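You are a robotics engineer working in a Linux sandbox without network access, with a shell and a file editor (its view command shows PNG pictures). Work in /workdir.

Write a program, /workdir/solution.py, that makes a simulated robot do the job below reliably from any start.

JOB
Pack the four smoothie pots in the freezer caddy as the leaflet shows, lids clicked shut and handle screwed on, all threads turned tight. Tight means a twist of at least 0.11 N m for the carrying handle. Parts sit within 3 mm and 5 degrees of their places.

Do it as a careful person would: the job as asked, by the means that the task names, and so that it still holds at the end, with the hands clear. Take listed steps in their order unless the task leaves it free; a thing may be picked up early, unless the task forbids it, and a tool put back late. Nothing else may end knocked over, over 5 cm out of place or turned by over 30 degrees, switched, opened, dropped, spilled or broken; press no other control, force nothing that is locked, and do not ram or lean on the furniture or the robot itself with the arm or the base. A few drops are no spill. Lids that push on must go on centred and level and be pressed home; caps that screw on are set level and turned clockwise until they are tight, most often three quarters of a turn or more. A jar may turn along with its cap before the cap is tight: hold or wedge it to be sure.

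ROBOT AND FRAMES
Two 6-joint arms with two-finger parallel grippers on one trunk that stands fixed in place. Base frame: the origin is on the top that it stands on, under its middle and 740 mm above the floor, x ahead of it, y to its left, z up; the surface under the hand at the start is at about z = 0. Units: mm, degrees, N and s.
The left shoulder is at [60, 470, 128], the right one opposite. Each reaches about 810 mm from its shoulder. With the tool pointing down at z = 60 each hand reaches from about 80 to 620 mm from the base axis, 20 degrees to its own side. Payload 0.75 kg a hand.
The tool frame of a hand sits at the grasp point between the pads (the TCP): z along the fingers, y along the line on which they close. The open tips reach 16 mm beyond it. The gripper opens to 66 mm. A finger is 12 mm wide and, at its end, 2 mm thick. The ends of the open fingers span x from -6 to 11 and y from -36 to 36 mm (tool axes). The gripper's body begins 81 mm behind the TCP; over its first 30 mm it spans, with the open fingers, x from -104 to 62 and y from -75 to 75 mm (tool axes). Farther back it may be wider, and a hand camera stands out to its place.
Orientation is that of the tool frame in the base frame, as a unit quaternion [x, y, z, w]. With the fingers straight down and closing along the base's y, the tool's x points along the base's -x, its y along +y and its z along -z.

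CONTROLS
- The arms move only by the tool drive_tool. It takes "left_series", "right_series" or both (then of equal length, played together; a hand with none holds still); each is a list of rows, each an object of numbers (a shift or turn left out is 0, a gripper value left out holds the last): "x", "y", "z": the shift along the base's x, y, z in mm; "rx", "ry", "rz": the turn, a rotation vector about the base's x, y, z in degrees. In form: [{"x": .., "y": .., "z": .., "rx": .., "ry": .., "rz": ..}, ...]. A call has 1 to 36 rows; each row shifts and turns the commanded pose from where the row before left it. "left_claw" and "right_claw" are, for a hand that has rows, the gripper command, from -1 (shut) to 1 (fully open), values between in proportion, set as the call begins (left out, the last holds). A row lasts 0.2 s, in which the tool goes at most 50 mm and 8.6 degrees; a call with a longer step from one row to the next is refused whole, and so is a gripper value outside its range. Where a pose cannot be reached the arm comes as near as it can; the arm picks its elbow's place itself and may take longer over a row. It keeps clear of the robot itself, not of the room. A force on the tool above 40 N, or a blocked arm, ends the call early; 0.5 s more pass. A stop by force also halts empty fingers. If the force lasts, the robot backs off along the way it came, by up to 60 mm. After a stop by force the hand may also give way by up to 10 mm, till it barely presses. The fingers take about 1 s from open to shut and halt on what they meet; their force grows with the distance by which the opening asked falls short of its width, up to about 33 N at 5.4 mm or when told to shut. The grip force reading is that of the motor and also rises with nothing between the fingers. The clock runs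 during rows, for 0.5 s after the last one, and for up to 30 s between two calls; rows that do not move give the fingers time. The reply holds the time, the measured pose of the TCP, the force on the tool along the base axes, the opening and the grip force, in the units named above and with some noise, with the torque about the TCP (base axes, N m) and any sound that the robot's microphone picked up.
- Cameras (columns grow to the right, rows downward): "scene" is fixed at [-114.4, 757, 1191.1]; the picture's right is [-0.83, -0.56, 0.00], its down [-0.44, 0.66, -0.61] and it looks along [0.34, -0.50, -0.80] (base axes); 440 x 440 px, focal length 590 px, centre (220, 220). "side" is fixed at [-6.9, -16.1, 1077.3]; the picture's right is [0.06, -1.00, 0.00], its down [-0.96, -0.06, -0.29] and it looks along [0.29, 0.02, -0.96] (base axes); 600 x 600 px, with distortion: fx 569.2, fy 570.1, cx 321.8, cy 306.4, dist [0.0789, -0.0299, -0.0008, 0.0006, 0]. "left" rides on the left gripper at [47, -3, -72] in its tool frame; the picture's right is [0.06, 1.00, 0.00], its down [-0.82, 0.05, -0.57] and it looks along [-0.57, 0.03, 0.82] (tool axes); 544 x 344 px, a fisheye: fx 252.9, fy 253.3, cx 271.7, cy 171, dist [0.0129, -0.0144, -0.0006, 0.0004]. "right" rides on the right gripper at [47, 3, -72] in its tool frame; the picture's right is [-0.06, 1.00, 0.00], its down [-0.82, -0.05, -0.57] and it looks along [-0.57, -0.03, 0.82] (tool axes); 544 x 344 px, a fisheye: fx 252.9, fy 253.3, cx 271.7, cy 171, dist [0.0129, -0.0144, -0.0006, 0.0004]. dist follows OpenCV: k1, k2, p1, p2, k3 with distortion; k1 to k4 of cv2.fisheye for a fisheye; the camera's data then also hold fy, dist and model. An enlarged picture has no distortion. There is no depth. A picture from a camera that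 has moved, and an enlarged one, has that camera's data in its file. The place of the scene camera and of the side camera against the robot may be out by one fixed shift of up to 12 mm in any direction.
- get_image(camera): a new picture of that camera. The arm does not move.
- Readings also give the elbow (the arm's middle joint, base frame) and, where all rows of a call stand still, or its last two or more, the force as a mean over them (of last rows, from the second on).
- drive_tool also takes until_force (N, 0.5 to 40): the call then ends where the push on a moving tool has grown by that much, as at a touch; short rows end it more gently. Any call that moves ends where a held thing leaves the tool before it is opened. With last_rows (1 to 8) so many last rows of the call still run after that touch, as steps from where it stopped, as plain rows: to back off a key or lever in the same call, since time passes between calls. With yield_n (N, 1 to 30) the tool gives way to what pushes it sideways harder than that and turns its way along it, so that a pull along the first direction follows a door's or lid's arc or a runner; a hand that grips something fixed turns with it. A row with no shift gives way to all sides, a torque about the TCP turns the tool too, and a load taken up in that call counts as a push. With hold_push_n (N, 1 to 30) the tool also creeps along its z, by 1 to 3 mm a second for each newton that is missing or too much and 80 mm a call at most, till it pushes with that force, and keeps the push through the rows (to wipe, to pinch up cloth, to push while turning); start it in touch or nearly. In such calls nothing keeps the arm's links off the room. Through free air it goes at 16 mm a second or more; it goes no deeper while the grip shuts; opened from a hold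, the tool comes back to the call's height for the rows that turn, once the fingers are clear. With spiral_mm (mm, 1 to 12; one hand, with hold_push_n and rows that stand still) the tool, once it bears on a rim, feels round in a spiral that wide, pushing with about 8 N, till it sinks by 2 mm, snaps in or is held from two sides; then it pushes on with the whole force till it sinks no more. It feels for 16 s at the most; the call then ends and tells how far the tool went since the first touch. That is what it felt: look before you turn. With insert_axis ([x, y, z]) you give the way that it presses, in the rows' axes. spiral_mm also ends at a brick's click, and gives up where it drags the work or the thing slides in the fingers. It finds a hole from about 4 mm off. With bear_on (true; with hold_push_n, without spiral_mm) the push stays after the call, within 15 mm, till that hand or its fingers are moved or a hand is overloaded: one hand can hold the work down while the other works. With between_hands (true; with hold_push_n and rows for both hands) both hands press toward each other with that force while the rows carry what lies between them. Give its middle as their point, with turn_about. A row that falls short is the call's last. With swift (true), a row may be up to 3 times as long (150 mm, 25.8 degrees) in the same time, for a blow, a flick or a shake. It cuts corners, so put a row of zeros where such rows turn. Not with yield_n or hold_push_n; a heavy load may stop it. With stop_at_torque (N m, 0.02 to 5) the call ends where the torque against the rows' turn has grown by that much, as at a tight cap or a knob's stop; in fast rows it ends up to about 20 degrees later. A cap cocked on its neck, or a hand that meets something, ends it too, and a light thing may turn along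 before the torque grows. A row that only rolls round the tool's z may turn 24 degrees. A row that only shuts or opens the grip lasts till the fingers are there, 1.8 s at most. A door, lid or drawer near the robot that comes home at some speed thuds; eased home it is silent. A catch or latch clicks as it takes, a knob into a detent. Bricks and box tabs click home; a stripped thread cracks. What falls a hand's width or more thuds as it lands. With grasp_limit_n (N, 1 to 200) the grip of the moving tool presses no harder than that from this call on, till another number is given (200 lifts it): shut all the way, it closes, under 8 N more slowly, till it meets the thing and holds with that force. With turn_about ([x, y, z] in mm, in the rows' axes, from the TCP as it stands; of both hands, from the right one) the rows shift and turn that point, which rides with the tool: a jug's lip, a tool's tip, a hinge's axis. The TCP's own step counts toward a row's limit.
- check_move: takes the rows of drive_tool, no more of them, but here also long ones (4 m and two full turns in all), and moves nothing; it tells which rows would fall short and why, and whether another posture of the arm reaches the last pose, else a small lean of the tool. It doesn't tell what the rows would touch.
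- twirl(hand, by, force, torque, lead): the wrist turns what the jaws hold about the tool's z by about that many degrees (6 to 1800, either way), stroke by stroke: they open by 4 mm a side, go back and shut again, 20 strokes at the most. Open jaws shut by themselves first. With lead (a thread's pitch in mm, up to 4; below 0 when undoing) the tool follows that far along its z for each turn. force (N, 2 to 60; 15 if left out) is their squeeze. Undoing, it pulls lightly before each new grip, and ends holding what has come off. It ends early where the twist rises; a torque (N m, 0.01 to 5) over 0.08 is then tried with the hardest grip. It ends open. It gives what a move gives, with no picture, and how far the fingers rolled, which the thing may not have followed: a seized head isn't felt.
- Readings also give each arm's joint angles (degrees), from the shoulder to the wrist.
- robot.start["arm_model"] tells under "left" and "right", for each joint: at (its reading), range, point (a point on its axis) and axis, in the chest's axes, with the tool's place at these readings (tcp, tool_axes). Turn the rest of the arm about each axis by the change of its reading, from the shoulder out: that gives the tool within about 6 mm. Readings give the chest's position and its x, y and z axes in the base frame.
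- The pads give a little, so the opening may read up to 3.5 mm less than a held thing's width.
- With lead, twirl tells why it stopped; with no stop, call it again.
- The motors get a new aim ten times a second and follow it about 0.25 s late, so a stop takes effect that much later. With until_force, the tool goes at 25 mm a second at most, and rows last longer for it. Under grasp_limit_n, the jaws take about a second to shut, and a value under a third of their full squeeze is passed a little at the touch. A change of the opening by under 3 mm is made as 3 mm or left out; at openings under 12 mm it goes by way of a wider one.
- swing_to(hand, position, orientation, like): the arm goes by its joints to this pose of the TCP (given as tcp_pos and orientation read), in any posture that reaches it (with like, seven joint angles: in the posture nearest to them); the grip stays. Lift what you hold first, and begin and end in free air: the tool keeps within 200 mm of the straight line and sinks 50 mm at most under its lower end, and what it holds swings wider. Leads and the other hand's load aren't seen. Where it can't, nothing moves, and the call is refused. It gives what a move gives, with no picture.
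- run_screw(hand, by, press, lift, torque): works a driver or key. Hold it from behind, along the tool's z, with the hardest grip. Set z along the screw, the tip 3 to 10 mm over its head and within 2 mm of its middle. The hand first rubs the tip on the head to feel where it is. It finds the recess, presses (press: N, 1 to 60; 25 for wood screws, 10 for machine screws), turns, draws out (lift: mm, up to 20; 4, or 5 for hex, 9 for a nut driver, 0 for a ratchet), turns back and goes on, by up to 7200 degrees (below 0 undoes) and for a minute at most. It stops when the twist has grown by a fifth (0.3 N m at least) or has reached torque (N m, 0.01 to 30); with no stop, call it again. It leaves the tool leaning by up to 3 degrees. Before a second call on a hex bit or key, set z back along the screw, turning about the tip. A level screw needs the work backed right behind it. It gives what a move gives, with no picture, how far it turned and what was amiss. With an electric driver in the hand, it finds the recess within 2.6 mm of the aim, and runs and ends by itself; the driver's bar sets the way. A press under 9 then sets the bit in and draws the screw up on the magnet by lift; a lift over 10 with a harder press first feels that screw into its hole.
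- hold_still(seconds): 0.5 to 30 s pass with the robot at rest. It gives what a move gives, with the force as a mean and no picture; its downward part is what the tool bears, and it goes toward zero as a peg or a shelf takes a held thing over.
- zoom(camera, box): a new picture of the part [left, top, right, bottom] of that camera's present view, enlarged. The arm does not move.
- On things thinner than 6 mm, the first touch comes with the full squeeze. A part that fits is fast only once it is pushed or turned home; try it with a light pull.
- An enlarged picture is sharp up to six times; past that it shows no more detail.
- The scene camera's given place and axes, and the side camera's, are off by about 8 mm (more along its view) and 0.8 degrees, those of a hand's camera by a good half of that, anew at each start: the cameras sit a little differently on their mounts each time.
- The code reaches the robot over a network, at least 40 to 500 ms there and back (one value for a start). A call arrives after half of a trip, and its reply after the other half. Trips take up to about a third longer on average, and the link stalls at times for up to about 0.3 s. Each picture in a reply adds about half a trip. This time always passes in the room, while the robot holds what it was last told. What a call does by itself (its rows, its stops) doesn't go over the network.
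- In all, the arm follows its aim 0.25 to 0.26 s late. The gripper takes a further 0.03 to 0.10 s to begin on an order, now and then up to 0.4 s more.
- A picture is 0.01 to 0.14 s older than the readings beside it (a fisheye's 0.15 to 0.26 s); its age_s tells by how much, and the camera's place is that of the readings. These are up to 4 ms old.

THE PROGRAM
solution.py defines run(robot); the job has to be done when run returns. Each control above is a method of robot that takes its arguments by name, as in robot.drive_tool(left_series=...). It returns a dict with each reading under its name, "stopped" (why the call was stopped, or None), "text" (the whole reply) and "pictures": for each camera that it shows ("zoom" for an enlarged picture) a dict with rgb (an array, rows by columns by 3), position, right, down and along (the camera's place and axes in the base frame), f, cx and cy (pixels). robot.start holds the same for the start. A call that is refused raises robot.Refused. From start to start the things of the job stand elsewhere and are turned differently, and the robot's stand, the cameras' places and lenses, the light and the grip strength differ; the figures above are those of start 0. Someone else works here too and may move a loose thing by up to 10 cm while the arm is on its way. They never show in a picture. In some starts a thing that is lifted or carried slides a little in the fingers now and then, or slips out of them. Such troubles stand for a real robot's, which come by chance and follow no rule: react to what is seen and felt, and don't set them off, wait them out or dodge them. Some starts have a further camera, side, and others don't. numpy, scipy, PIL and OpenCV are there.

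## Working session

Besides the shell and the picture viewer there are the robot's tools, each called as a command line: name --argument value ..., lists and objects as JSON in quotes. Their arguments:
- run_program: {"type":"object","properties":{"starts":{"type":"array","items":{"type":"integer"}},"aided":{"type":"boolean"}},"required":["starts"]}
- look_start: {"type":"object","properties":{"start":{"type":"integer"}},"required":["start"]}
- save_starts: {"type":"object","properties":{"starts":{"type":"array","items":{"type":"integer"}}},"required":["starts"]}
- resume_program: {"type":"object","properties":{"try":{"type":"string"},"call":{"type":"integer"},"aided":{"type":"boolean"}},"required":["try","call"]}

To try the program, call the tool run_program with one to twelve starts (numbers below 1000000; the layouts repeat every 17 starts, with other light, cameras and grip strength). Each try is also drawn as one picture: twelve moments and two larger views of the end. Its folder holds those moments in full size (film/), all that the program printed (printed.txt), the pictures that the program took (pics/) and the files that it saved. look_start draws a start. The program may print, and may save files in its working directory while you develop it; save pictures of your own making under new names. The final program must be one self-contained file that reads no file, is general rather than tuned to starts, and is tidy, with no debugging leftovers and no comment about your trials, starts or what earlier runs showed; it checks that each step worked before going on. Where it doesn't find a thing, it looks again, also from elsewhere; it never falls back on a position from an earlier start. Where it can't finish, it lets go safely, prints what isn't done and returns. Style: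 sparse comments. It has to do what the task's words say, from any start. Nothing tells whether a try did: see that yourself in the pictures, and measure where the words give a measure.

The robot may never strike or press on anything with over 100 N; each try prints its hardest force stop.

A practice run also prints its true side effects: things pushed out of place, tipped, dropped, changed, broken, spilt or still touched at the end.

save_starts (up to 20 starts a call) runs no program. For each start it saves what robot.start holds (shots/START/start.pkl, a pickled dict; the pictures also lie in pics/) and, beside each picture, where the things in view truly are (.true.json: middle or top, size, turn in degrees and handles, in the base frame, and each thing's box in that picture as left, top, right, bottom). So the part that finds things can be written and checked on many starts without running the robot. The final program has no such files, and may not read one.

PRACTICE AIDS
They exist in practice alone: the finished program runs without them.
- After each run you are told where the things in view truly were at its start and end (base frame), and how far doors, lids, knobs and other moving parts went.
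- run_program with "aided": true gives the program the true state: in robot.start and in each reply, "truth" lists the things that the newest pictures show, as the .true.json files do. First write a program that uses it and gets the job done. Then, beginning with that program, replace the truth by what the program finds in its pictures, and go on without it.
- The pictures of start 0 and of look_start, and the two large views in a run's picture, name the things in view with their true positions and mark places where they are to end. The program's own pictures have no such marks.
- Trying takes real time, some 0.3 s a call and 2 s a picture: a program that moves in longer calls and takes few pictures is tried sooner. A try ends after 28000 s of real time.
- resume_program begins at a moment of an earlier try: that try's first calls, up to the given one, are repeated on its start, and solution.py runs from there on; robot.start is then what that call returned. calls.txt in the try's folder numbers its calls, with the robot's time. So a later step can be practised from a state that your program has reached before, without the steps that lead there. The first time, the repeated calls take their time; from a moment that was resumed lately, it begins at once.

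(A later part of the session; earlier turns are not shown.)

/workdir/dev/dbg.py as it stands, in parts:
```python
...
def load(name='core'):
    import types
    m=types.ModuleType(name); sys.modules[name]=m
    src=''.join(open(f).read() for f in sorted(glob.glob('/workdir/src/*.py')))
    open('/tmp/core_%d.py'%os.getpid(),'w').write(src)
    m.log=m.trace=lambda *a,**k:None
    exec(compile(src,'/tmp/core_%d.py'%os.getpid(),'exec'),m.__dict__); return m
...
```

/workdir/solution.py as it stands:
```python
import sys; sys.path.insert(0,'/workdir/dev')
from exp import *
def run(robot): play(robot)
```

```bash
cd /workdir && cat src/i_hands.py src/j_place.py
```

```text
# ---------------------------------------------------------------- handling parts

PINCH = np.array([0.0, 0.0, 13.0])
LOAD_BOX = [112, 0, 432, 320]
FILLINGS = [*BLOCKS.values(), *FRUIT.values()]


class Grip:
    """Fingers that pinch a part across its axis and lean from it by so many degrees."""

    def __init__(self, arm, kind, lean):
        self.arm, self.lean = arm, lean
        self.width, height, pinch = 2 * kind.radius, kind.half - kind.bite, PINCH
        if kind is HANDLE and lean:
            self.width, height = SHAFT, -12.0
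        elif kind is HANDLE:
            pinch = carry(inverse(arm.flange), PINCH) * [1, 0, 1]
        self.opening = min(OPEN, self.width + 15)
        rot = turn([0, -lean, 0]) @ DOWN
        self.held = inverse(frame(rot, UP * height - rot @ pinch))


def spins(arm, kind, pose):
    """The poses that a part might as well have as this one."""
    if kind.square:
        return [pose @ frame(yawed(spin)) for spin in range(0, 360, 90)]
    tilt = tilt_of(pose)
    rot = yawed(bearing(pose[:3, 2]) if tilt > 1 else arm.azimuth(pose[:3, 3])) @ turn([0, tilt, 0])
    return [frame(rot @ yawed(spin), pose[:3, 3]) for spin in range(0, 360, 15 if tilt > 1 else 20)]


def least(options):
    return min(options, key=lambda option: option[0], default=(np.inf, None))


class Hands(Finder):
    """Plans grips, and picks up, carries and sets down single parts."""

    def strain(self, grip, pose, but, resting):
        """How awkward or tight it is to hold a part at this pose; infinite where it can't be done."""
        arm, tool = grip.arm, pose @ inverse(grip.held)
        if tool[2, 2] > -0.4 or norm(carry(tool, WRIST) + UP * 12 - arm.shoulder) > 598:
            return np.inf
        points = carry(tool, hand_points(round(grip.opening)))
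        above = points[:, 2] - np.maximum(self.room.floor(points), resting)
        gap = min(self.room.gap(points, but), above[hand_points(round(grip.opening))[:, 2] < -60].min())
        q = arm.solve(tool) if gap > 2 and above.min() > -5.5 else None
        if q is None:
            return np.inf
        return (max(14 - gap, 0) / 4 + max(1.5 - above.min(), 0) + max(65 - q[2], 0) ** 2 / 400 + max(q[2] - 150, 0) / 15
                + max(35 - q[4], 0) / 15 + abs(q[3]) / 100 + abs(q[5]) / 250)

    def best(self, grip, poses, but, resting=0.0):
        return least((self.strain(grip, pose, but, resting), pose) for pose in poses)

    def pick_strain(self, grip, thing, pose):
        return self.best(grip, spins(grip.arm, thing.kind, pose), [thing], carry(pose, thing.kind.cloud)[:, 2].min() - 1)

    def finishes(self, thing, target, well):
        """The grips with which a part can be brought to the target, as (strain, grip, its pose there)."""
        kind, options = thing.kind, []
        for arm in self.arms:
            for lean in (0,) if kind is HANDLE else range(-24, 49, 8):
                grip, poses = Grip(arm, kind, lean), spins(arm, kind, self.room.caddy @ target)
                if kind is HANDLE:
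                    strain = norm(self.room.caddy[:2, 3] - arm.shoulder[:2]) / 20 - 25
                    options += [(strain, grip, poses[0])] * int(strain < 4)
                    continue
                strain, pose = self.best(grip, poses, [thing] + self.room.in_well(well))
                strain += abs(lean) / 12 + thing.tried.count((arm.side, lean))
                options += [(strain, grip, pose)] * int(strain < np.inf)
        return sorted(options, key=lambda option: option[0])

    def plan_relay(self, thing, finishes):
        """The best way to stand a part on the bare top so that one of these grips can take it from there."""
        kind, starts = thing.kind, []
        leans = [lean for lean in range(-88, 89, 8) if kind is not HANDLE or not 0 < abs(lean) < 44]
        for grip in (Grip(arm, kind, lean) for arm in self.arms for lean in leans):
            strain, pose = self.pick_strain(grip, thing, thing.pose)
            starts += [(strain + abs(grip.lean) / 20, grip, pose)] * int(strain < np.inf)
        starts.sort(key=lambda option: option[0])
        best, places = (np.inf,), self.room.clearings(thing)
        for last, final, _ in finishes[:1] + [f for f in finishes if f[1].arm is not finishes[0][1].arm][:1]:
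            for first, grip, pose in starts[:6]:
                def remoteness(place):
                    return sum(abs(norm(place[:2] - g.arm.shoulder[:2]) - 400) for g in (grip, final)) + 0.2 * norm(place - thing.at)

                for place in sorted(places, key=remoteness)[:24:2]:
                    if first + last > best[0] - 1.5:
                        break
                    strain = first + last + self.pick_strain(final, thing, rested(kind, np.eye(3), place, 0))[0]
                    for tip in sorted({0, kind.rights // 2, kind.rights}):
                        if strain + tip / 7 < best[0] and abs(grip.lean) - tip < 62:
                            tipped = turn([0, np.sign(grip.lean) * tip, 0])
                            poses = [rested(kind, yawed(grip.arm.azimuth(place) + way) @ tipped, place, 0) for way in range(0, 360, 30)]
                            more, down = self.best(grip, poses, [thing])
                            best = least([best, (strain + tip / 7 + more, grip, pose, down)])
        return best

    def fetch(self, thing, target, well=None):
        """Gets a part into a hand that can bring it to the target; gives the arm and the target, turned to suit."""
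        for relays in range(4):
            if not self.inspect(thing):
                self.search(thing)
            finishes = self.finishes(thing, target, well)
            if not finishes:
                raise Trouble("no hand can reach the place for the %s" % thing.kind.name)
            direct = (np.inf,)
            for last, grip, end in finishes:
                if last < direct[0]:
                    first, pose = self.pick_strain(grip, thing, thing.pose)
                    direct = least([direct, (first + last, grip, pose, end)])
            # A filling has to fall dead level, so a tilted one is stood up first.
            penalty = -50 if thing.kind in FILLINGS and tilt_of(thing.pose) > 1 and relays < 3 else 5 + 10 * relays
            relay = self.plan_relay(thing, finishes) if direct[0] > finishes[0][0] + penalty else (np.inf,)
            log("plan", thing.kind.name, "direct", direct[0], len(direct) > 1 and direct[1] and (direct[1].arm.side, direct[1].lean), "relay", relay[0], len(relay) > 1 and relay[1] and (relay[1].arm.side, relay[1].lean, relay[3][:3, 3], tilt_of(relay[3])))  #dev
            if direct[0] < relay[0] + penalty:
                _, grip, pose, end = direct
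                self.pick(grip, thing, pose)
                thing.tried.append((grip.arm.side, grip.lean))
                return grip.arm, inverse(self.room.caddy) @ end
            if relay[0] == np.inf:
                break
            _, grip, pose, down = relay
            self.pick(grip, thing, pose)
            self.set_down(grip.arm, down)
            thing.pose = rested(thing.kind, swing(down[:3, 2], UP) @ down[:3, :3], down[:3, 3], 0)
        raise Trouble("the %s can't be gripped where it lies" % thing.kind.name)

    def pick(self, grip, thing, pose):
        arm, kind, thing.pose = grip.arm, thing.kind, pose
        tool = pose @ inverse(grip.held)
        clear = min(thing.cloud[:, 2].max() - carry(tool, PINCH)[2], 26) + 8
        self.travel(arm, self.raised(arm, tool, tool[2, 3] + clear + 18), grip.opening)
        view = self.look_at(arm, thing, 12)
        pose, share = fit(kind, [view], slide(kind, view, pose, 4)[0], (2, 2, 1, 0.3, 0.3, 2), first=pose)
        log("  above", round(share, 2), difference(pose, thing.pose), view=(kind, pose, view))  #dev
        if share < (0.25 if kind is HANDLE else 0.4):
            raise Trouble("the %s is no longer where it was" % kind.name)
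        thing.pose = thing.origin = pose
        tool = pose @ inverse(grip.held)
        arm.settle(self.raised(arm, tool, tool[2, 3] + clear), 1.5, 3, 4)
        arm.go(moved(tool, UP * 2), 8)
        miss = arm.settle(tool, 0.9, 1.0, 6, 0.3 if kind in FILLINGS else 0.7)
        if abs(miss[2]) > 4 or norm(miss[:2]) > 3:
            raise Trouble("the fingers do not get round the %s" % kind.name)
        arm.jaws(0, grasp_limit_n=kind.force)
        log("  gripped", miss, "w", arm.width, arm.q)  #dev
        if abs(arm.width + 2 - grip.width) > 5:
            raise Trouble("the %s is not between the fingers" % kind.name)
        view = arm.look(box=LOAD_BOX)
        held, side = inverse(view.tool) @ pose, np.eye(3)[1]
        held = frame(swing(held[:3, 1], side) @ held[:3, :3], held[:3, 3] * (1 - side))
        pose, thing.share = self.fit_load(arm, kind, view, view.tool @ held)
        log("  reference", round(thing.share, 2), difference(inverse(view.tool) @ pose, held), view=(kind, pose, view))  #dev
        arm.load, thing.grip = thing, grip
        thing.held = thing.gripped = frame(held[:3, :3], (inverse(view.tool) @ pose)[:3, 3])
        self.rise(arm, 30)

    def fit_load(self, arm, kind, view, pose, across=1.0):
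        """Fits a held part across the line of sight, and its swing about the pads if it is one that swings."""
        axes = view.tool[:3, :3] @ swing(UP, (inverse(view.tool) @ pose)[:3, 3] - arm.mount[:3, 3])
        turns = (0.1, 0.1, 0.1) if kind in FILLINGS else (1, 3, 1)
        return fit(kind, [view], pose, (across, 0.3, 0.15, *turns), axes)

    def in_hand(self, arm, view):
        """Measures how the load sits in the fingers, and whether it has slid in them."""
        thing, tool = arm.load, view.tool
        kind, first = thing.kind, tool @ thing.gripped
        pose, share = self.fit_load(arm, kind, view, first)
        if share < 0.6 * thing.share or norm((pose - first)[:3, 3]) > 0.8:
            pinch, best = carry(tool, PINCH), share + 0.08
            slid = [moved(frame(turn(tool[:3, 1] * pivot), pinch) @ frame(pos=-pinch) @ first, -UP * down)
                    for pivot in ((0,) if kind in FILLINGS else (-12, -6, 0, 6, 12)) for down in (0, 1.5, 3, 4.5, 6, 8, 10)]
            for guess in sorted(slid, key=lambda guess: -slide(kind, view, guess, 1)[1])[:4]:
                other, better = self.fit_load(arm, kind, view, guess)
                if better > best:
                    pose, share, best, thing.gripped = other, better, better, inverse(tool) @ other
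                    log("  SLID", difference(pose, first))  #dev
        log("  in hand", round(share, 2), "w", arm.width, difference(inverse(tool) @ pose, thing.gripped), view=(kind, pose, view))  #dev
        if share < max(0.15, 0.4 * thing.share) or abs(arm.width + 2 - thing.grip.width) > 5:
            raise Trouble("the %s does not sit right in the fingers" % kind.name)
        thing.pose, thing.held = pose, inverse(tool) @ pose

    def let_go(self, arm, width):
        """Opens the fingers to this width and draws the hand up."""
        thing, arm.load = arm.load, None
        thing.pose, thing.held = arm.pose @ thing.held, None
        arm.jaws(min(width, OPEN))
        self.rise(arm, 14, 6)
        self.rise(arm, 25)

    def set_down(self, arm, pose):
        thing = arm.load
        tool = pose @ inverse(thing.held)
        self.travel(arm, self.raised(arm, tool, tool[2, 3] + 25))
        try:
            self.in_hand(arm, arm.look(box=LOAD_BOX))
        except Trouble:
            pose = moved(pose, UP * 2)
        tool = pose @ inverse(thing.held)
        arm.go(moved(tool, UP * 4), 8)
        miss = arm.settle(tool, 2.5, 1.0, 5)
        log("  set down", miss, arm.q)  #dev
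        self.let_go(arm, 2 * thing.kind.radius + (20 if thing.kind is HANDLE else 12))


class Placer(Hands):
    """Lines parts up with their places on the caddy, and looks how they sit there."""

    def __init__(self, robot):
        super().__init__(robot)
        self.centres = {well: [np.array(at, float)] for well, at in [*WELLS.items(), ("stud", (0, 0))]}

    def seat(self, well, height, on=None):
        """A place in the caddy's frame: amid the well and what is stacked in it, or on one layer of that stack."""
        return frame(pos=(*(np.mean(self.centres[well], 0) if on is None else self.centres[well][on]), height))

    def sight(self, arm, target):
        """One look at the caddy and any load; gives the tool pose that puts the load, or else the tool, at the target."""
        view = arm.look(box=LOAD_BOX)
        if arm.load is None:
            return self.caddy_in(view) @ target
        self.in_hand(arm, view)
        caddy = self.caddy_in(view)
        log("  load at", (inverse(caddy) @ arm.load.pose)[:3, 3] - target[:3, 3], truth=(arm.load, target))  #dev
        return caddy @ target @ inverse(arm.load.held)

    def line_up(self, arm, target, above, across, along, level=1.5):
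        """Moves and looks in turn till the load is seen this far above its target; gives the tool pose at the target."""
        for slack in (1, 1, 1, 1, 1.3, 1.6, 2, 2.5, 3):
            goal = self.sight(arm, target)
            pose = self.raised(arm, goal, goal[2, 3] + above)
            miss = difference(pose, arm.pose)
            if max(norm(miss[:2]) / across, abs(miss[2]) / along, norm(miss[3:5]) / level, abs(miss[5]) / 2) < slack:
                log("  lined up", miss, arm.q)  #dev
                return goal
            arm.settle(pose, 0.75 * across, 0.75 * along, 8, 0.6 * level)
        raise Trouble("the %s hand can't be lined up with the caddy" % arm.side)

    def hover(self, arm, target, over, across=0.8):
        """Brings the load over its target, with its foot at the height over; gives the tool pose at the target."""
        foot = target[2, 3] - arm.load.kind.half
        goal = self.room.caddy @ target @ inverse(arm.load.held)
        self.travel(arm, self.raised(arm, goal, goal[2, 3] + RIM + 20 - foot))
        goal = self.sight(arm, target)
        arm.go(self.raised(arm, goal, goal[2, 3] + over + 2 - foot), 10)
        arm.settle(self.raised(arm, goal, goal[2, 3] + over - foot), across, 1.2, 4)
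        return self.line_up(arm, target, over - foot, across, 1.5)

    def seated(self, thing, seat, spread, well=None):
        """Looks whether a part is at its seat, and where those under it in the well are.

        Gives its pose in the seat's frame, or None.
        """
        kind, point = thing.kind, carry(self.room.caddy, seat[:3, 3]) + UP * 20
        distance, slant = (220, 32) if kind is HANDLE else (150, 0) if kind in FILLINGS else (160, 20)
        arms = sorted(self.arms, key=lambda arm: norm((point - arm.shoulder)[:2]) - 1000 * (arm is self.active))
        if not any(self.face(arm, point, distance, slant, 0, most) for most in (8, 48) for arm in arms):
            raise Trouble("the %s can't be looked at" % kind.name)
        view = self.active.look(box=[150, 0, 394, 244])
        caddy = self.caddy_in(view)
        for under in self.room.in_well(well) if well else ():
            layer, reach = (1, 2) if under.kind is POT else (2, 5)
            first = caddy @ self.seat(well, under.at[2], layer)
            pose, share = fit(under.kind, [view], slide(under.kind, view, first, reach)[0], (3, 3, 0.1, 0.1, 0.1, 1), first=first)
            log("  under", under.kind.name, round(share, 2), (inverse(caddy) @ pose)[:2, 3] - WELLS[well])  #dev
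            if share > 0.4:
                self.centres[well][layer] = (inverse(caddy) @ pose)[:2, 3]
        first = caddy @ seat
        pose = fit(kind, [view], slide(kind, view, first, 2 if kind is POT else 9)[0], spread, first=first)[0]
        share, off = agreement(kind, [view], pose), inverse(first) @ pose
        log("  seated", kind.name, round(share, 2), off[:3, 3], "tilt", round(tilt_of(off), 1), "yaw", round(wrap(bearing(off[:3, 0]), 90), 1), self.active.side, thing.grip and thing.grip.lean, view=(kind, pose, view), truth=(thing, seat))  #dev
        if share < 0.3:
            return None
        thing.pose, thing.measured = self.room.caddy @ seat @ off, True
        return off

    def clearance(self, inside, outside, well):
        """How far one finger in a pot and one beside it stay from the pots, the deck and the stud (caddy's frame)."""
        walls = norm(outside[:, None, :2] - [stack[1] for name, stack in self.centres.items() if name in WELLS]) - POT.radius
        own = POT_INSIDE - norm(inside[:, :2] - self.centres[well][1])
        return min(np.maximum(own, inside[:, 2] - RIM).min(), np.maximum(walls.min(1), outside[:, 2] - RIM).min(),
                   np.maximum(norm(outside[:, :2]) - 7, outside[:, 2] - STUD).min(), outside[:, 2].min() - DECK)

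    def nudges(self, kind, well, pose, shift, on_top):
        """Ways for a finger in the pot to shift a part by a change of the opening: (strain, tool, opening, change)."""
        way, across = unit(shift), np.cross(UP, unit(shift))
        sink = 0 if on_top else 7.5 if kind is STRAWBERRY else 3.5
        for side, opens, roll, lean, width in product((-1, 1), (1, -1)[:1 + on_top], (0,) if on_top else range(-12, 19, 6),
                                                      range(-24, 25, 8), (16, 26, 36)):
            y = side * opens * way
            rot = turn(across * roll) @ turn(way * lean) @ np.c_[np.cross(UP, y), y, -UP]
            inside, outside = (finger_end(width, s) @ rot.T for s in (side, -side))
            tip = inside[:6].mean(0)
            tip[2] = inside[:6, 2].min() if on_top else tip[2]
            options = []
            for a, b in product(range(-8, 9, 4), repeat=2) if on_top else product((0.5, 1.0, 1.6), (-2, 0, 2)):
                tool = frame(rot, pose[:3, 3] + UP * (kind.half - sink) + across * b + way * a * on_top - tip)
                stroke = norm(shift) + a * (not on_top)
                if not on_top:
                    tool[:3, 3] += way * (side_gap(kind, inverse(tool) @ pose, width, side) / np.cos(np.radians(roll)) - a)
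                elif np.hypot(a, abs(b) + 6) > kind.radius:
                    continue
                room = min(self.clearance(inside + tool[:3, 3] + t * way, outside + tool[:3, 3] - t * way, well) for t in (0, stroke))
                if room > 0.3:
                    tight = 3 * max(2 - room, 0) + (np.hypot(a, b) / 8 if on_top else 2 * (1.6 - a) + abs(b) / 4)
                    options.append((tight + max(roll / 4, -roll / 24) + abs(lean) / 12, tool, width, side, opens))
            yield from sorted(options, key=lambda option: option[0])[:1]

    def nudge(self, thing, well, shift, on_top):
        """Shifts a filling in its pot with one finger, which pushes its side or drags it by its top."""
        kind, pose = thing.kind, inverse(self.room.caddy) @ thing.pose

        def options():
            for strain, target, *rest in self.nudges(kind, well, pose, shift, on_top):
                for arm in self.arms:
                    tool = self.room.caddy @ target
                    q, back = (arm.solve(tool @ frame(pos=-UP * out)) for out in (0, 45))
                    if q is not None and back is not None and self.room.gap(carry(tool, hand_points(36)[-80:])) > 6:
                        yield strain + max(65 - back[2], 0) ** 2 / 400 + abs(q[5]) / 250 + (arm is not self.active), arm, target, *rest

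        strain, *choice = least(options())
        if strain == np.inf:
            return False
        arm, target, width, side, opens = choice
        log("  nudge", kind.name, shift, "on top" if on_top else "side", round(strain, 1), arm.side, width, side, opens, "z", target[:3, 2])  #dev
        depth = (RIM + 4 - carry(target, PINCH)[2]) / -target[2, 2]
        above = target @ frame(pos=-UP * depth)
        self.travel(arm, self.raised(arm, self.room.caddy @ above, above[2, 3] + 25), width)
        arm.go(self.room.caddy @ above, 8)
        self.line_up(arm, above, 0, 1.2, 2)
        goal = self.sight(arm, target)
        short = 3.0 if on_top else 8.5 if kind is STRAWBERRY else 5.0
        arm.go(goal @ frame(pos=-UP * (short + 2)), 5)
        goal = self.line_up(arm, target @ frame(pos=-UP * short), 0, 1.1 if on_top else 0.7, 1.5) @ frame(pos=UP * short)
        arm.go(goal, 2)
        if on_top:
            before = arm.pose  #dev
            arm.bear_down(arm.solve(goal), 2)
            log("  pressed", difference(arm.pose, goal), difference(arm.pose, before), arm.force)  #dev
            before = arm.pose  #dev
            arm.jaws(arm.width + opens * max(2 * norm(shift), 3.2))
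            log("  dragged", difference(arm.pose, before)[:3] @ self.room.caddy[:3, :3], arm.width, arm.force)  #dev
        else:
            arm.settle(goal, 0.8, 0.8, 3)
            tool = target @ inverse(self.sight(arm, target)) @ arm.pose
            gap = side_gap(kind, inverse(tool) @ pose, arm.width, side)
            log("  beside", gap, difference(tool, target))  #dev
            arm.jaws(arm.width + max(2 * (max(gap, 0) + norm(shift)), 3.2))
            arm.jaws(arm.width - 3.5)
        lifted = arm.pose
        arm.go(lifted @ frame(pos=-UP * 6), 1.5)
        arm.go(lifted @ frame(pos=-UP * depth), 6)
        return True


def side_gap(kind, pose, width, side):
    """How far a part at this pose in the tool frame is from the back of one finger."""
    _, y, z = carry(pose, kind.cloud).T
    return np.min((side * y - width / 2 - 2 - TAPER * (TIP - z))[z < TIP + 0.5], initial=30)
```

```bash
cd /workdir && cat src/k_job.py; cat dev/brief.py dev/ed.py
```

```text
# ---------------------------------------------------------------- the job

LID_SHUT = 75.0
HANDLE_SEATED = 85.4
TIGHT = 0.26  # N m as read, which includes about 0.06 of the wrist's friction
STROKE_END = 150.0
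TRIES = 6
NUDGES = 6


class Job(Placer):
    """The leaflet's steps, each with its check."""

    def __init__(self, robot):
        super().__init__(robot)
        self.doubts = []

    def put_pot(self, pot, well):
        arm, target = self.fetch(pot, self.seat(well, WELL_FLOOR + POT.half), well)
        goal = self.hover(arm, target, DECK + 3.5)
        for height in (20, 16, 8, 1.5):
            miss = arm.settle(moved(goal, UP * height), 0.8, 1.5, 3)
            goal = self.sight(arm, target) if height == 16 else goal
            log("  pot down", height, miss)  #dev
            if (arm.pose - goal)[2, 3] > height + 3.5:
                raise Trouble("the pot does not enter its well")
        arm.go(moved(goal, -UP * 0.5), 3)
        self.let_go(arm, OPEN)

    def pot_is_in(self, pot, well):
        off = self.seated(pot, self.seat(well, WELL_FLOOR + POT.half), (1, 1, 1, 1, 1, 1))
        if off is None or norm(off[:3, 3]) > 3 or tilt_of(off) > 3:
            return False
        self.centres[well].append(WELLS[well] + np.clip(0.75 * off[:2, 3], -1, 1))
        return True

    def put_filling(self, thing, well):
        """The fingers don't fit into the pot: they lower the part as far as they can and let it go there."""
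        arm, target = self.fetch(thing, self.seat(well, RIM + 3), well)
        goal = self.hover(arm, target, RIM + 4, 1.2)
        width = 2 * thing.kind.radius + 2.5
        fingers = carry(inverse(thing.held), np.r_[finger_end(width, -1), finger_end(width, 1)])
        lower = target[2, 3] - RIM - 1.5 + fingers[norm(fingers[:, :2]) > POT_INSIDE - 0.8, 2].min()
        target[2, 3] -= lower
        arm.go(moved(goal, UP * (2.5 - lower)), 5)
        arm.settle(moved(goal, -UP * lower), 0.5, 0.9, 4, 0.25)
        self.line_up(arm, target, 0, 0.6, 1.1, 0.4)
        arm.load, thing.pose, thing.held = None, arm.pose @ thing.held, None
        arm.jaws(width)
        arm.jaws(arm.width - 6)
        self.rise(arm, 25, 8)

    def filling_is_in(self, thing, well):
        """Looks for the part in its pot, and nudges it till the stack is centred. A block slides with what is pressed on it."""
        kind, fruit, stack = thing.kind, thing.kind is FRUIT[well], self.centres[well]
        seat = self.seat(well, POT_BED + kind.half + 2 * BLOCKS[well].half * fruit)
        for left in range(NUDGES, -1, -1):
            off = self.seated(thing, seat, (5, 5, 0.3, 2, 2, 10), well)
            if off is None:
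                return False
            at = (seat @ off)[:2, 3]
            layers = np.array(stack[2:] + [at])
            worst = norm(np.array(stack) - layers[:, None]).max()
            slip, shift = np.r_[layers[0] - at, 0], np.r_[np.mean(stack[:2], 0) - layers.mean(0), 0]
            log("  stack", round(worst, 1), np.array(stack[1:] + [at]).ravel() - np.tile(stack[0], len(stack)))  #dev
            if worst < (2.3 if fruit else 1.9) or not left:
                break
            if norm(slip) > (1.2 if kind is STRAWBERRY else 2.2) or fruit and norm(shift) < 1:
                slip = slip * (abs(slip) == abs(slip).max()) if kind.square else slip
                if self.nudge(thing, well, slip, False):
                    continue
                shift = slip
            if not self.nudge(thing, well, shift, True):
                break
        if worst > 3 or tilt_of(off) > 5 or kind.square and abs(wrap(bearing(off[:3, 0]), 90)) > 5:
            self.doubts.append("the %s is not within 3 mm and 5 degrees of its place" % kind.name)
        stack.append(at)
        return True

    def put_lid(self, lid, well):
        arm, target = self.fetch(lid, self.seat(well, LID_SHUT + 2.5, 1), well)
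        for each in self.arms:
            each.sounds.clear()
        goal = self.hover(arm, target, RIM + 3)
        arm.go(goal, 4)
        self.let_go(arm, OPEN)

    def lid_is_on(self, lid, well):
        off = self.seated(lid, self.seat(well, LID_SHUT + 1, 1), (3, 3, 2, 5, 5, 1))
        return off is not None and norm(off[:2, 3]) < 2.5 and off[2, 3] < 3 and tilt_of(off) < 3.5

    def clicked(self):
        return any(re.search("snap|click", sound) for arm in self.arms for sound in arm.sounds)

    def press_lid(self, well):
        """Presses a lid home with the fingertips, harder and harder till it clicks."""
        lid = next(thing for thing in self.room.in_well(well) if thing.kind is LID)

        def poses():
            for arm, lean, yaw in product(self.arms, range(0, 41, 8), (0, -45, 45)):
                tool = arm.posed(carry(lid.pose, [0, 0, LID.half]), yaw, lean)
                tool[:3, 3] -= tool[:3, :3] @ [6.0 * (lean > 0), 0, TIP]
                q = arm.solve(moved(tool, UP * 12))
                if q is not None and self.room.gap(carry(tool, hand_points(20)), self.room.in_well(well)) > 4:
                    yield lean / 10 + abs(yaw) / 90 + max(65 - q[2], 0) ** 2 / 300 + 2 * (arm is not self.active), arm, tool

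        strain, *choice = least(poses())
        if strain == np.inf:
            raise Trouble("no hand can reach the lid")
        arm, tool = choice
        self.travel(arm, self.raised(arm, tool, tool[2, 3] + 25), 20)
        arm.settle(moved(tool, UP * 6), 1.2, 2, 6)
        arm.go(tool, 3)
        q = arm.solve(tool)
        for force in (8, 13, 18, 23, 28, 33):
            arm.bear_down(q, force)
            log("  press", force, difference(arm.pose, tool)[:3], arm.force, arm.sounds)  #dev
            if self.clicked() or arm.force[2] > 35:
                break
        arm.go(moved(tool, UP * 15), 6)
        if not self.clicked():
            raise Trouble("the lid does not click shut")

    def put_handle(self, handle, well):
        arm, target = self.fetch(handle, self.seat(well, HANDLE_SEATED))
        goal = self.hover(arm, target, STUD + 3.5)
        for height in (11, 7, 4, 2):
            miss = arm.settle(self.raised(arm, goal, goal[2, 3] + height), 0.8, 2, 2)
            log("  handle down", height, miss, arm.force)  #dev
        goal = self.sight(arm, target)
        if (arm.pose - goal)[2, 3] > 7:
            raise Trouble("the handle does not go onto the stud")
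        self.stroke(arm)
        self.let_go(arm, 54)

    def handle_is_on(self, handle, well):
        off = self.seated(handle, self.seat(well, HANDLE_SEATED), (0.5, 0.5, 3, 1, 1, 1))
        return off is not None and norm(off[:2, 3]) < 2.5 and off[2, 3] < 6 and tilt_of(off) < 4

    def stroke(self, arm):
        """One clockwise stroke with a light push; tells whether the twist rose."""
        arm.bear_down(arm.q, 2)
        free = arm.roll(STROKE_END - arm.spin * arm.q[5], 4, stop_at_torque=0.1)
        log("  stroke", free, arm.q, arm.twist, arm.force, arm.pose[2, 3])  #dev
        return not free

    def tighten(self, arm):
        """Creeps on till the twist has read tight twice; tells whether it did."""
        firm = 0
        for _ in range(14):
            arm.roll(2, 1, rest=3)
            log("  tighten", arm.q[5], arm.twist, arm.width)  #dev
            firm += arm.twist > TIGHT
            if firm == 2 or arm.twist > 1.4 * TIGHT:
                return True
        return False

    def screw_handle(self):
        handle = self.room.in_well("stud")[0]
        arm, held = handle.grip.arm, handle.grip.held

        def tool(spin):
            pose = arm.posed(self.room.caddy[:3, 3] + UP * handle.at[2], spin)
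            return self.leaned(arm, frame(pose[:3, :3], pose[:3, 3] - pose[:3, :3] @ held[:3, 3]), handle.at + UP * 35, 4)

        self.travel(arm, self.raised(arm, tool(0), tool(0)[2, 3] + 45), 54)
        arm.go(moved(tool(0), UP * 3), 8)
        for _ in range(10):
            arm.go_joints(np.r_[arm.q[:5], -arm.spin * STROKE_END], 30)
            view = arm.look(box=LOAD_BOX)
            caddy = self.caddy_in(view)
            pose, share = fit(HANDLE, [view], caddy @ self.seat("stud", handle.at[2]), (0.3, 0.3, 2, 0.3, 0.3, 1))
            handle.pose = self.room.caddy @ inverse(caddy) @ pose
            log("  handle", round(share, 2), (inverse(caddy) @ pose)[:3, 3], view=(HANDLE, pose, view))  #dev
            arm.settle(tool(STROKE_END), 0.8, 2, 6)
            arm.jaws(0, grasp_limit_n=HANDLE.force)
            if abs(arm.width + 1 - 2 * HANDLE.radius) > 4:
                raise Trouble("the handle is not between the fingers")
            tight = self.stroke(arm) and self.tighten(arm)
            arm.jaws(54)
            if tight:
                break
        self.rise(arm, 45, 8)
        if not tight or not self.handle_is_on(handle, "stud") or handle.at[2] > HANDLE_SEATED + 1.8:
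            raise Trouble("the handle is not screwed down tight")

    def place(self, kind, well, put, check):
        """Brings a part of this kind to its place, unless a mishap has already left it there."""
        place = carry(self.room.caddy, self.seat(well, 0)[:3, 3])
        thing = min((thing for thing in self.room.things if thing.kind is kind and not thing.well),
                    key=lambda thing: norm((thing.at - place)[:2]))
        if not (norm((thing.at - place)[:2]) < 50 and check(thing, well)):
            put(thing, well)
            if not check(thing, well):
                raise Trouble("the %s is not in its place" % kind.name)
        thing.well = well

    def steps(self):
        yield "calibrating the arms", self.calibrate
        yield "finding the parts", self.take_stock
        for well in WELLS:
            yield "pot in the %s well" % well, partial(self.place, POT, well, self.put_pot, self.pot_is_in)
        for well, kind in [*BLOCKS.items(), *FRUIT.items()]:
            yield "%s in its pot" % kind.name, partial(self.place, kind, well, self.put_filling, self.filling_is_in)
        for well in WELLS:
            yield "lid on the %s pot" % well, partial(self.place, LID, well, self.put_lid, self.lid_is_on)
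            yield "that lid clicked shut", partial(self.press_lid, well)
        yield "handle on the stud", partial(self.place, HANDLE, "stud", self.put_handle, self.handle_is_on)
        yield "handle turned tight", self.screw_handle

    def recover(self):
        """Puts back what a hand still holds, and gets the hand clear."""
        arm = self.active
        if arm is None:
            return
        thing = arm.load
        arm.drive([STILL])
        if thing is not None:
            if abs(arm.width + 2 - thing.grip.width) < 6:
                self.rise(arm, 30, 8)
                self.set_down(arm, thing.origin)
                return
            thing.assume(carry(arm.pose, thing.held[:3, 3]))
            arm.load, thing.held = None, None
        elif arm.width > 8:
            arm.jaws(min(OPEN, arm.width + (12 if carry(arm.pose, PINCH)[2] < 60 or arm.pose[2, 3] > 110 else 0)))
        arm.unstick()
        self.rise(arm, 40, 10)

    def persist(self, step):
        """Does a step, trying again after a mishap."""
        for attempt in range(TRIES):
            try:
                if attempt:
                    self.recover()
                    if self.room.bare is not None:
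                        self.check_caddy(self.active or self.arms[0])
                return step()
            except Trouble as trouble:
                log("TROUBLE", trouble)  #dev
                last = trouble
        raise last

    def stand_clear(self):
        for _ in range(3):
            try:
                if self.active is not None:
                    self.recover()
                    self.park(self.active)
                return
            except Trouble as trouble:
                print("While clearing the hands:", trouble)


def run(robot):
    job = Job(robot)
    steps = list(job.steps())
    try:
        while steps:
            job.persist(steps[0][1])
            steps.pop(0)
    except Trouble as trouble:
        print("Stopped because %s. Not done: %s." % (trouble, "; ".join(name for name, _ in steps)))
    job.stand_clear()
    for doubt in job.doubts:
        print("Not right:", doubt)
    if not steps and not job.doubts:
        print("The caddy is packed.")
import sys,glob,re
for d in sorted(glob.glob('/workdir/runs/%03d_*'%int(sys.argv[1]))):
    if len(sys.argv)>2 and not d.endswith('start'+sys.argv[2]): continue
    print('#####',d)
    for l in open(d+'/out.txt'):
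        if re.search(r'TROUBLE|FAILED|SLID|stack|nudge|seated (pot|lid|handle)|end |search|tighten|text|Error|STEP 2[23]|plan.*relay [-\d]|calibrated',l) and 'heard: snap' not in l: print(l.rstrip()[:170])
def sub(fn,a,b,n=1):
    fn='/workdir/src/'+fn+'.py'
    s=open(fn).read(); assert s.count(a)>=1,(fn,a); assert n==0 or s.count(a)==n,(fn,a,s.count(a)); open(fn,'w').write(s.replace(a,b))
def between(fn,a,b,new):
    """replace from the start of a up to (not including) b"""
    fn='/workdir/src/'+fn+'.py'
    s=open(fn).read(); assert s.count(a)==1,(fn,a,s.count(a)); i=s.index(a); j=len(s) if b is None else s.index(b,i+1); open(fn,'w').write(s[:i]+new+s[j:])
```

```bash
cd /workdir && cat > dev/build.py <<'EOF'
import glob,re,sys,subprocess
src=''.join(open(f).read() for f in sorted(glob.glob('/workdir/src/*.py')))
src=''.join(l for l in src.splitlines(True) if not l.rstrip().endswith('#dev'))
assert 'log(' not in src.replace('np.log(','') and 'trace(' not in src
open('/workdir/solution.py','w').write(src)
compile(src,'solution.py','exec')
print(len(src.splitlines()),'lines; longest',max(map(len,src.splitlines())))
subprocess.run([sys.executable,'-m','pyflakes','/workdir/solution.py'])
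EOF
python dev/build.py; for s in 4 5; do grep -n -B14 "does not enter" runs/032_start$s/out.txt | cut -c1-200; done
```

```text
1907 lines; longest 136
102- 244   gripped [-0.8  -0.21 -0.59  0.24  0.36  0.12] w 52.1 [ 25.19   5.88 117.41   1.3   42.41   1.5 ]
103- 245   reference 0.76 [-0.1   0.17 -0.01  0.11 -0.02  0.05] #41
104- 249   in hand 0.61 w 52.1 [-0.    0.01  0.02  0.02 -0.05 -0.05] #42
105- 249   caddy 201 206 [ 0.09  0.16 -0.04  0.14  0.12 -0.06]
106- 249   load at [ 0.25  1.04 82.82] TRUE [ 0.11  0.97 83.  ]
107- 251   in hand 0.62 w 52.1 [-0.    0.    0.01  0.02 -0.05 -0.01] #43
108- 251   caddy 125 128 [-0.55 -0.49 -0.58 -0.25  0.08 -0.03]
109- 251   load at [-0.09 -0.19 26.28] TRUE [ 0.18 -0.03 26.  ]
110- 251   lined up [ 0.08  0.28 -0.81 -0.5   0.05  0.03] [ 52.05  47.79  41.37  12.79  81.52 -43.78]
111- 254   pot down 20 [-0.51  0.92  2.14 -0.71 -0.4  -0.71]
112- 258   in hand 0.68 w 52.1 [-0.02  0.02  0.02  0.02 -0.1   0.03] #44
113- 258   caddy 109 125 [ 0.03  0.14 -0.83 -0.33  0.07 -0.04]
114- 258   load at [ 0.98 -1.38 19.68] TRUE [ 1.25 -0.95 20.  ]
115- 258   pot down 16 [-0.97  1.36 -3.69 -0.3  -0.18  0.73]
116: 258 TROUBLE the pot does not enter its well
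96- 217   in hand 0.66 w 51.4 [ 0.04  0.13 -0.   -0.37  0.02  0.  ] #37
97- 217   caddy 182 201 [ 0.13  0.08  0.21  0.02 -0.17  0.04]
98- 217   load at [-1.2   0.24 26.14] TRUE [-1.45  0.46 26.  ]
99- 220   in hand 0.62 w 51.4 [ 0.02  0.05 -0.03 -0.03 -0.05 -0.  ] #38
100- 220   caddy 185 201 [-0.11 -0.02  0.11  0.07 -0.19  0.03]
101- 220   load at [-0.72 -0.2  26.36] TRUE [-0.46  0.49 27.  ]
102- 220   lined up [-0.68 -0.01 -0.86 -0.32 -0.09  0.14] [ 75.3   17.54  92.19   1.5   70.17 -59.12]
103- 222   pot down 20 [-0.57 -0.09 -1.41  0.06 -0.    0.24]
104- 224   in hand 0.62 w 51.4 [ 0.2   0.12  0.04 -0.29  1.25 -0.04] #39
105- 224   caddy 171 190 [ 0.02  0.21  0.26  0.07 -0.18 -0.01]
106- 224   load at [-0.08  0.05 17.14] TRUE [-0.46  0.49 17.  ]
107- 224   pot down 16 [ 0.39  0.44 -1.37 -0.36 -0.12  0.27]
108- 227   pot down 8 [ 4.68  2.74 -3.23  0.77 -0.12  0.22]
109- 230   pot down 1.5 [ 5.27  4.27 -6.45  1.58 -0.45 -0.06]
110: 230 TROUBLE the pot does not enter its well
--
119- 255   gripped [-0.16 -0.23 -0.17 -0.02 -0.25 -0.23] w 51.1 [ 27.51 -31.21 152.3    1.71  50.81   1.  ]
120- 256   reference 0.71 [-0.02  0.14  0.08  0.24  0.1  -0.11] #44
121- 259   in hand 0.58 w 51.1 [-0.02 -0.02  0.04  0.22  0.05 -0.01] #45
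122- 259   caddy 317 343 [ 0.38 -0.04  0.17  0.05 -0.01  0.04]
123- 259   load at [-1.74 -0.53 79.83] TRUE [-1.42 -0.54 80.  ]
124- 262   in hand 0.69 w 51.1 [-0.01  0.02  0.04  0.08  0.12 -0.02] #46
125- 262   caddy 260 276 [ 1.02  0.33  0.21  0.1  -0.08 -0.02]
126- 262   load at [-0.56 -0.23 25.01] TRUE [-1.42 -0.54 25.  ]
127- 262   lined up [-0.51 -0.07  0.48 -0.27  0.08  0.55] [76.35 13.22 99.14 -1.93 60.49 22.9 ]
128- 265   pot down 20 [-1.58  0.5  -1.48  0.39  0.45  1.24]
129- 269   in hand 0.57 w 51.1 [-0.55  0.17 -0.39 -0.7  -1.8   0.05] #47
130- 269   caddy 253 277 [-0.88 -0.47  0.38  0.05 -0.1  -0.  ]
131- 269   load at [-2.64  1.06 20.88] TRUE [-2.49  1.42 21.  ]
132- 269   pot down 16 [-1.52  1.03 -4.51  0.06 -0.27  1.49]
133: 269 TROUBLE the pot does not enter its well
python3.13: No module named pyflakes
```

```bash
cd /workdir && sed -n 220,232p runs/032_start5/calls.txt | cut -c1-700; grep -n "^. 75\.\|^. 74\.\|^. 76\." runs/032_start5/trace.txt | head -24 | cut -c1-260
```

```text
220 397.7 s zoom
221 399.3 s drive_tool
222 400.8 s drive_tool
223 402.3 s drive_tool
224 402.8 s zoom
225 405.1 s drive_tool
226 406.6 s drive_tool
227 408.1 s drive_tool
228 409.8 s drive_tool
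229 411.5 s drive_tool
230 413.1 s drive_tool
231 414.0 s drive_tool
232 416.1 s drive_tool
6:l 76.77 18.838 73.406 -3.013 85.082 48.992 68.604 19.759 72.05 3.002 85.612 -49.468 68.372 19.605 71.242 3.202 85.814 -49.652 68.608 19.986 71.712 2.903 85.817 -49.4 -1.0 1.0 -1.0 1.0 1.0 -1.0 1.2 0.2 -1.7
14:r 76.875 21.049 69.994 -2.998 86.299 48.905 72.898 33.78 52.506 -0.04 99.766 -0.375 72.677 33.512 51.781 0.141 99.979 -0.522 72.829 33.804 52.305 0.012 100.002 -0.3 -1.0 1.0 -1.0 1.0 1.0 -1.0 -2.9 -12.4 -8.1
128:l 75.012 15.088 85.19 1.791 79.448 -59.443 75.291 17.197 92.502 1.651 69.783 -59.065 75.231 17.212 92.841 1.444 69.099 -59.151 75.205 17.621 92.121 1.602 69.805 -59.1 1.0 1.0 1.0 -1.0 -1.0 1.0 3.1 -11.4 1.9
129:l 75.205 17.621 92.121 1.602 69.805 -59.1 75.308 17.621 92.121 1.602 70.234 -59.1 75.267 16.399 92.239 1.577 69.924 -59.376 75.309 17.602 92.124 1.604 70.017 -59.0 1.0 0.0 0.0 0.0 1.0 0.0 -2.5 7.4 -2.8
130:l 75.309 17.602 92.124 1.604 70.017 -59.0 75.309 17.602 92.124 1.604 70.235 -59.0 75.025 16.379 92.242 1.579 69.972 -59.276 75.302 17.594 92.12 1.6 70.017 -59.0 0.0 0.0 0.0 0.0 1.0 0.0 -2.2 6.8 -3.4
131:l 75.302 17.594 92.12 1.6 70.017 -59.0 75.302 17.594 92.12 1.6 70.244 -59.0 75.017 16.372 92.237 1.576 70.029 -59.276 75.295 17.588 92.113 1.598 70.115 -59.0 0.0 0.0 0.0 0.0 1.0 0.0 -1.0 2.8 -3.2
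132:l 75.219 17.521 92.239 1.547 69.989 -59.107 75.339 17.521 92.239 1.547 70.138 -59.107 75.298 16.3 92.356 1.522 69.952 -59.383 75.357 17.584 92.077 1.525 70.191 -59.1 1.0 0.0 0.0 0.0 1.0 0.0 1.0 -8.1 3.2
133:l 75.357 17.584 92.077 1.525 70.191 -59.1 75.357 17.584 92.077 1.525 70.368 -59.1 75.069 16.362 92.194 1.501 70.171 -59.376 75.332 17.591 92.083 1.514 70.393 -59.1 0.0 0.0 0.0 0.0 1.0 0.0 -1.3 6.9 -3.5
134:l 75.303 17.538 92.191 1.503 70.167 -59.122 75.397 17.538 93.46 1.503 68.325 -59.122 75.352 16.323 93.883 1.478 67.683 -59.398 75.347 17.6 92.98 1.521 68.786 -59.1 1.0 0.0 1.0 0.0 -1.0 0.0 -0.9 1.5 -0.9
135:l 75.347 17.6 92.98 1.521 68.786 -59.1 75.347 17.6 93.176 1.521 68.786 -59.1 75.067 16.382 93.704 1.496 68.291 -59.376 75.313 17.6 93.103 1.505 68.802 -59.2 0.0 0.0 1.0 0.0 0.0 0.0 -2.2 4.8 -2.1
136:l 75.313 17.6 93.103 1.505 68.802 -59.2 75.386 18.257 93.103 1.505 68.802 -59.2 75.352 18.176 93.312 1.481 68.309 -59.476 75.447 18.19 93.026 1.52 68.724 -59.1 1.0 1.0 0.0 0.0 0.0 0.0 -2.4 4.2 -2.6
137:l 75.412 18.053 93.236 1.483 68.522 -59.179 74.824 18.053 95.109 2.719 65.776 -59.179 74.293 16.854 95.655 2.866 65.03 -59.454 75.372 17.872 94.703 3.388 65.714 -59.0 -1.0 0.0 1.0 1.0 -1.0 0.0 -4.1 -4.8 2.6
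138:l 75.372 17.872 94.703 3.388 65.714 -59.0 74.528 17.872 95.204 3.388 65.714 -60.488 73.876 16.675 95.839 3.268 65.225 -60.962 75.019 17.828 94.805 3.807 65.791 -60.4 -1.0 0.0 1.0 0.0 0.0 -1.0 -3.8 -5.3 1.7
139:l 75.019 17.828 94.805 3.807 65.791 -60.4 75.019 17.828 95.135 2.281 65.791 -59.445 74.563 16.63 95.858 2.025 65.302 -59.531 75.303 17.826 94.808 3.201 65.794 -59.9 0.0 0.0 1.0 -1.0 0.0 1.0 -1.9 -11.5 5.0
140:l 75.303 17.826 94.808 3.201 65.794 -59.9 74.611 19.079 94.808 3.201 65.885 -59.9 73.852 19.015 95.203 2.985 65.641 -60.117 75.124 18.184 94.62 3.81 65.721 -59.9 -1.0 1.0 0.0 0.0 1.0 0.0 -6.9 1.2 3.4
141:l 75.124 18.184 94.62 3.81 65.721 -59.9 74.771 18.978 94.932 2.812 65.721 -59.9 73.899 19.046 95.727 2.424 65.262 -60.117 75.18 18.274 94.693 3.792 65.506 -59.9 -1.0 1.0 1.0 -1.0 0.0 0.0 -5.6 -3.4 6.3
142:l 75.18 18.274 94.693 3.792 65.506 -59.9 74.766 18.274 96.029 2.866 64.238 -59.9 73.803 17.271 96.877 2.346 63.519 -60.117 75.187 17.878 95.425 3.794 64.427 -60.0 -1.0 0.0 1.0 -1.0 -1.0 0.0 -5.6 -6.5 6.3
143:l 75.187 17.878 95.425 3.794 64.427 -60.0 75.187 15.876 92.334 3.722 69.518 -59.814 74.517 13.663 92.395 3.314 69.288 -59.8 74.592 16.494 92.293 3.497 69.598 -59.9 0.0 -1.0 -1.0 0.0 1.0 1.0 2.9 -11.6 2.4
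144:l 74.592 16.494 92.293 3.497 69.598 -59.9 74.592 15.631 90.547 3.471 72.206 -59.82 73.921 13.277 90.611 2.819 71.96 -59.787 74.208 16.227 90.417 3.003 72.5 -59.7 0.0 -1.0 -1.0 -1.0 1.0 1.0 -0.8 -1.8 -9.2
145:l 74.208 16.227 90.417 3.003 72.5 -59.7 27.275 -31.412 140.544 2.077 69.216 -0.037 26.22 -32.623 141.459 1.425 68.969 -0.005 27.21 -31.695 141.178 1.511 68.978 0.6 -1.0 -1.0 1.0 -1.0 1.0 1.0 11.3 -6.7 -1.1
160:l 76.293 10.219 92.4 -1.598 70.308 22.796 76.547 12.984 98.978 -1.902 60.775 23.673 76.516 13.018 99.433 -2.275 60.105 23.57 76.412 13.205 98.78 -1.895 60.684 23.3 1.0 1.0 1.0 -1.0 -1.0 1.0 0.6 -8.3 1.3
161:l 76.412 13.205 98.78 -1.895 60.684 23.3 76.541 13.205 99.017 -1.895 60.684 23.3 76.539 12.046 99.516 -2.036 60.269 22.97 76.483 13.2 99.083 -1.907 60.588 23.0 1.0 0.0 1.0 0.0 0.0 0.0 -3.2 6.3 -3.4
162:l 76.354 13.217 99.138 -1.929 60.486 22.905 76.354 13.217 100.191 -1.929 58.876 22.905 75.98 12.065 100.676 -2.07 58.223 22.575 76.128 13.223 99.825 -1.888 59.107 22.7 0.0 0.0 1.0 0.0 -1.0 0.0 -1.1 -1.6 0.7
163:l 76.128 13.223 99.825 -1.888 59.107 22.7 76.38 13.223 100.059 -1.888 59.107 22.7 76.391 12.07 100.625 -2.029 58.652 22.37 76.284 13.206 99.939 -2.106 58.924 22.6 1.0 0.0 1.0 0.0 0.0 0.0 0.3 -0.3 0.6
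```

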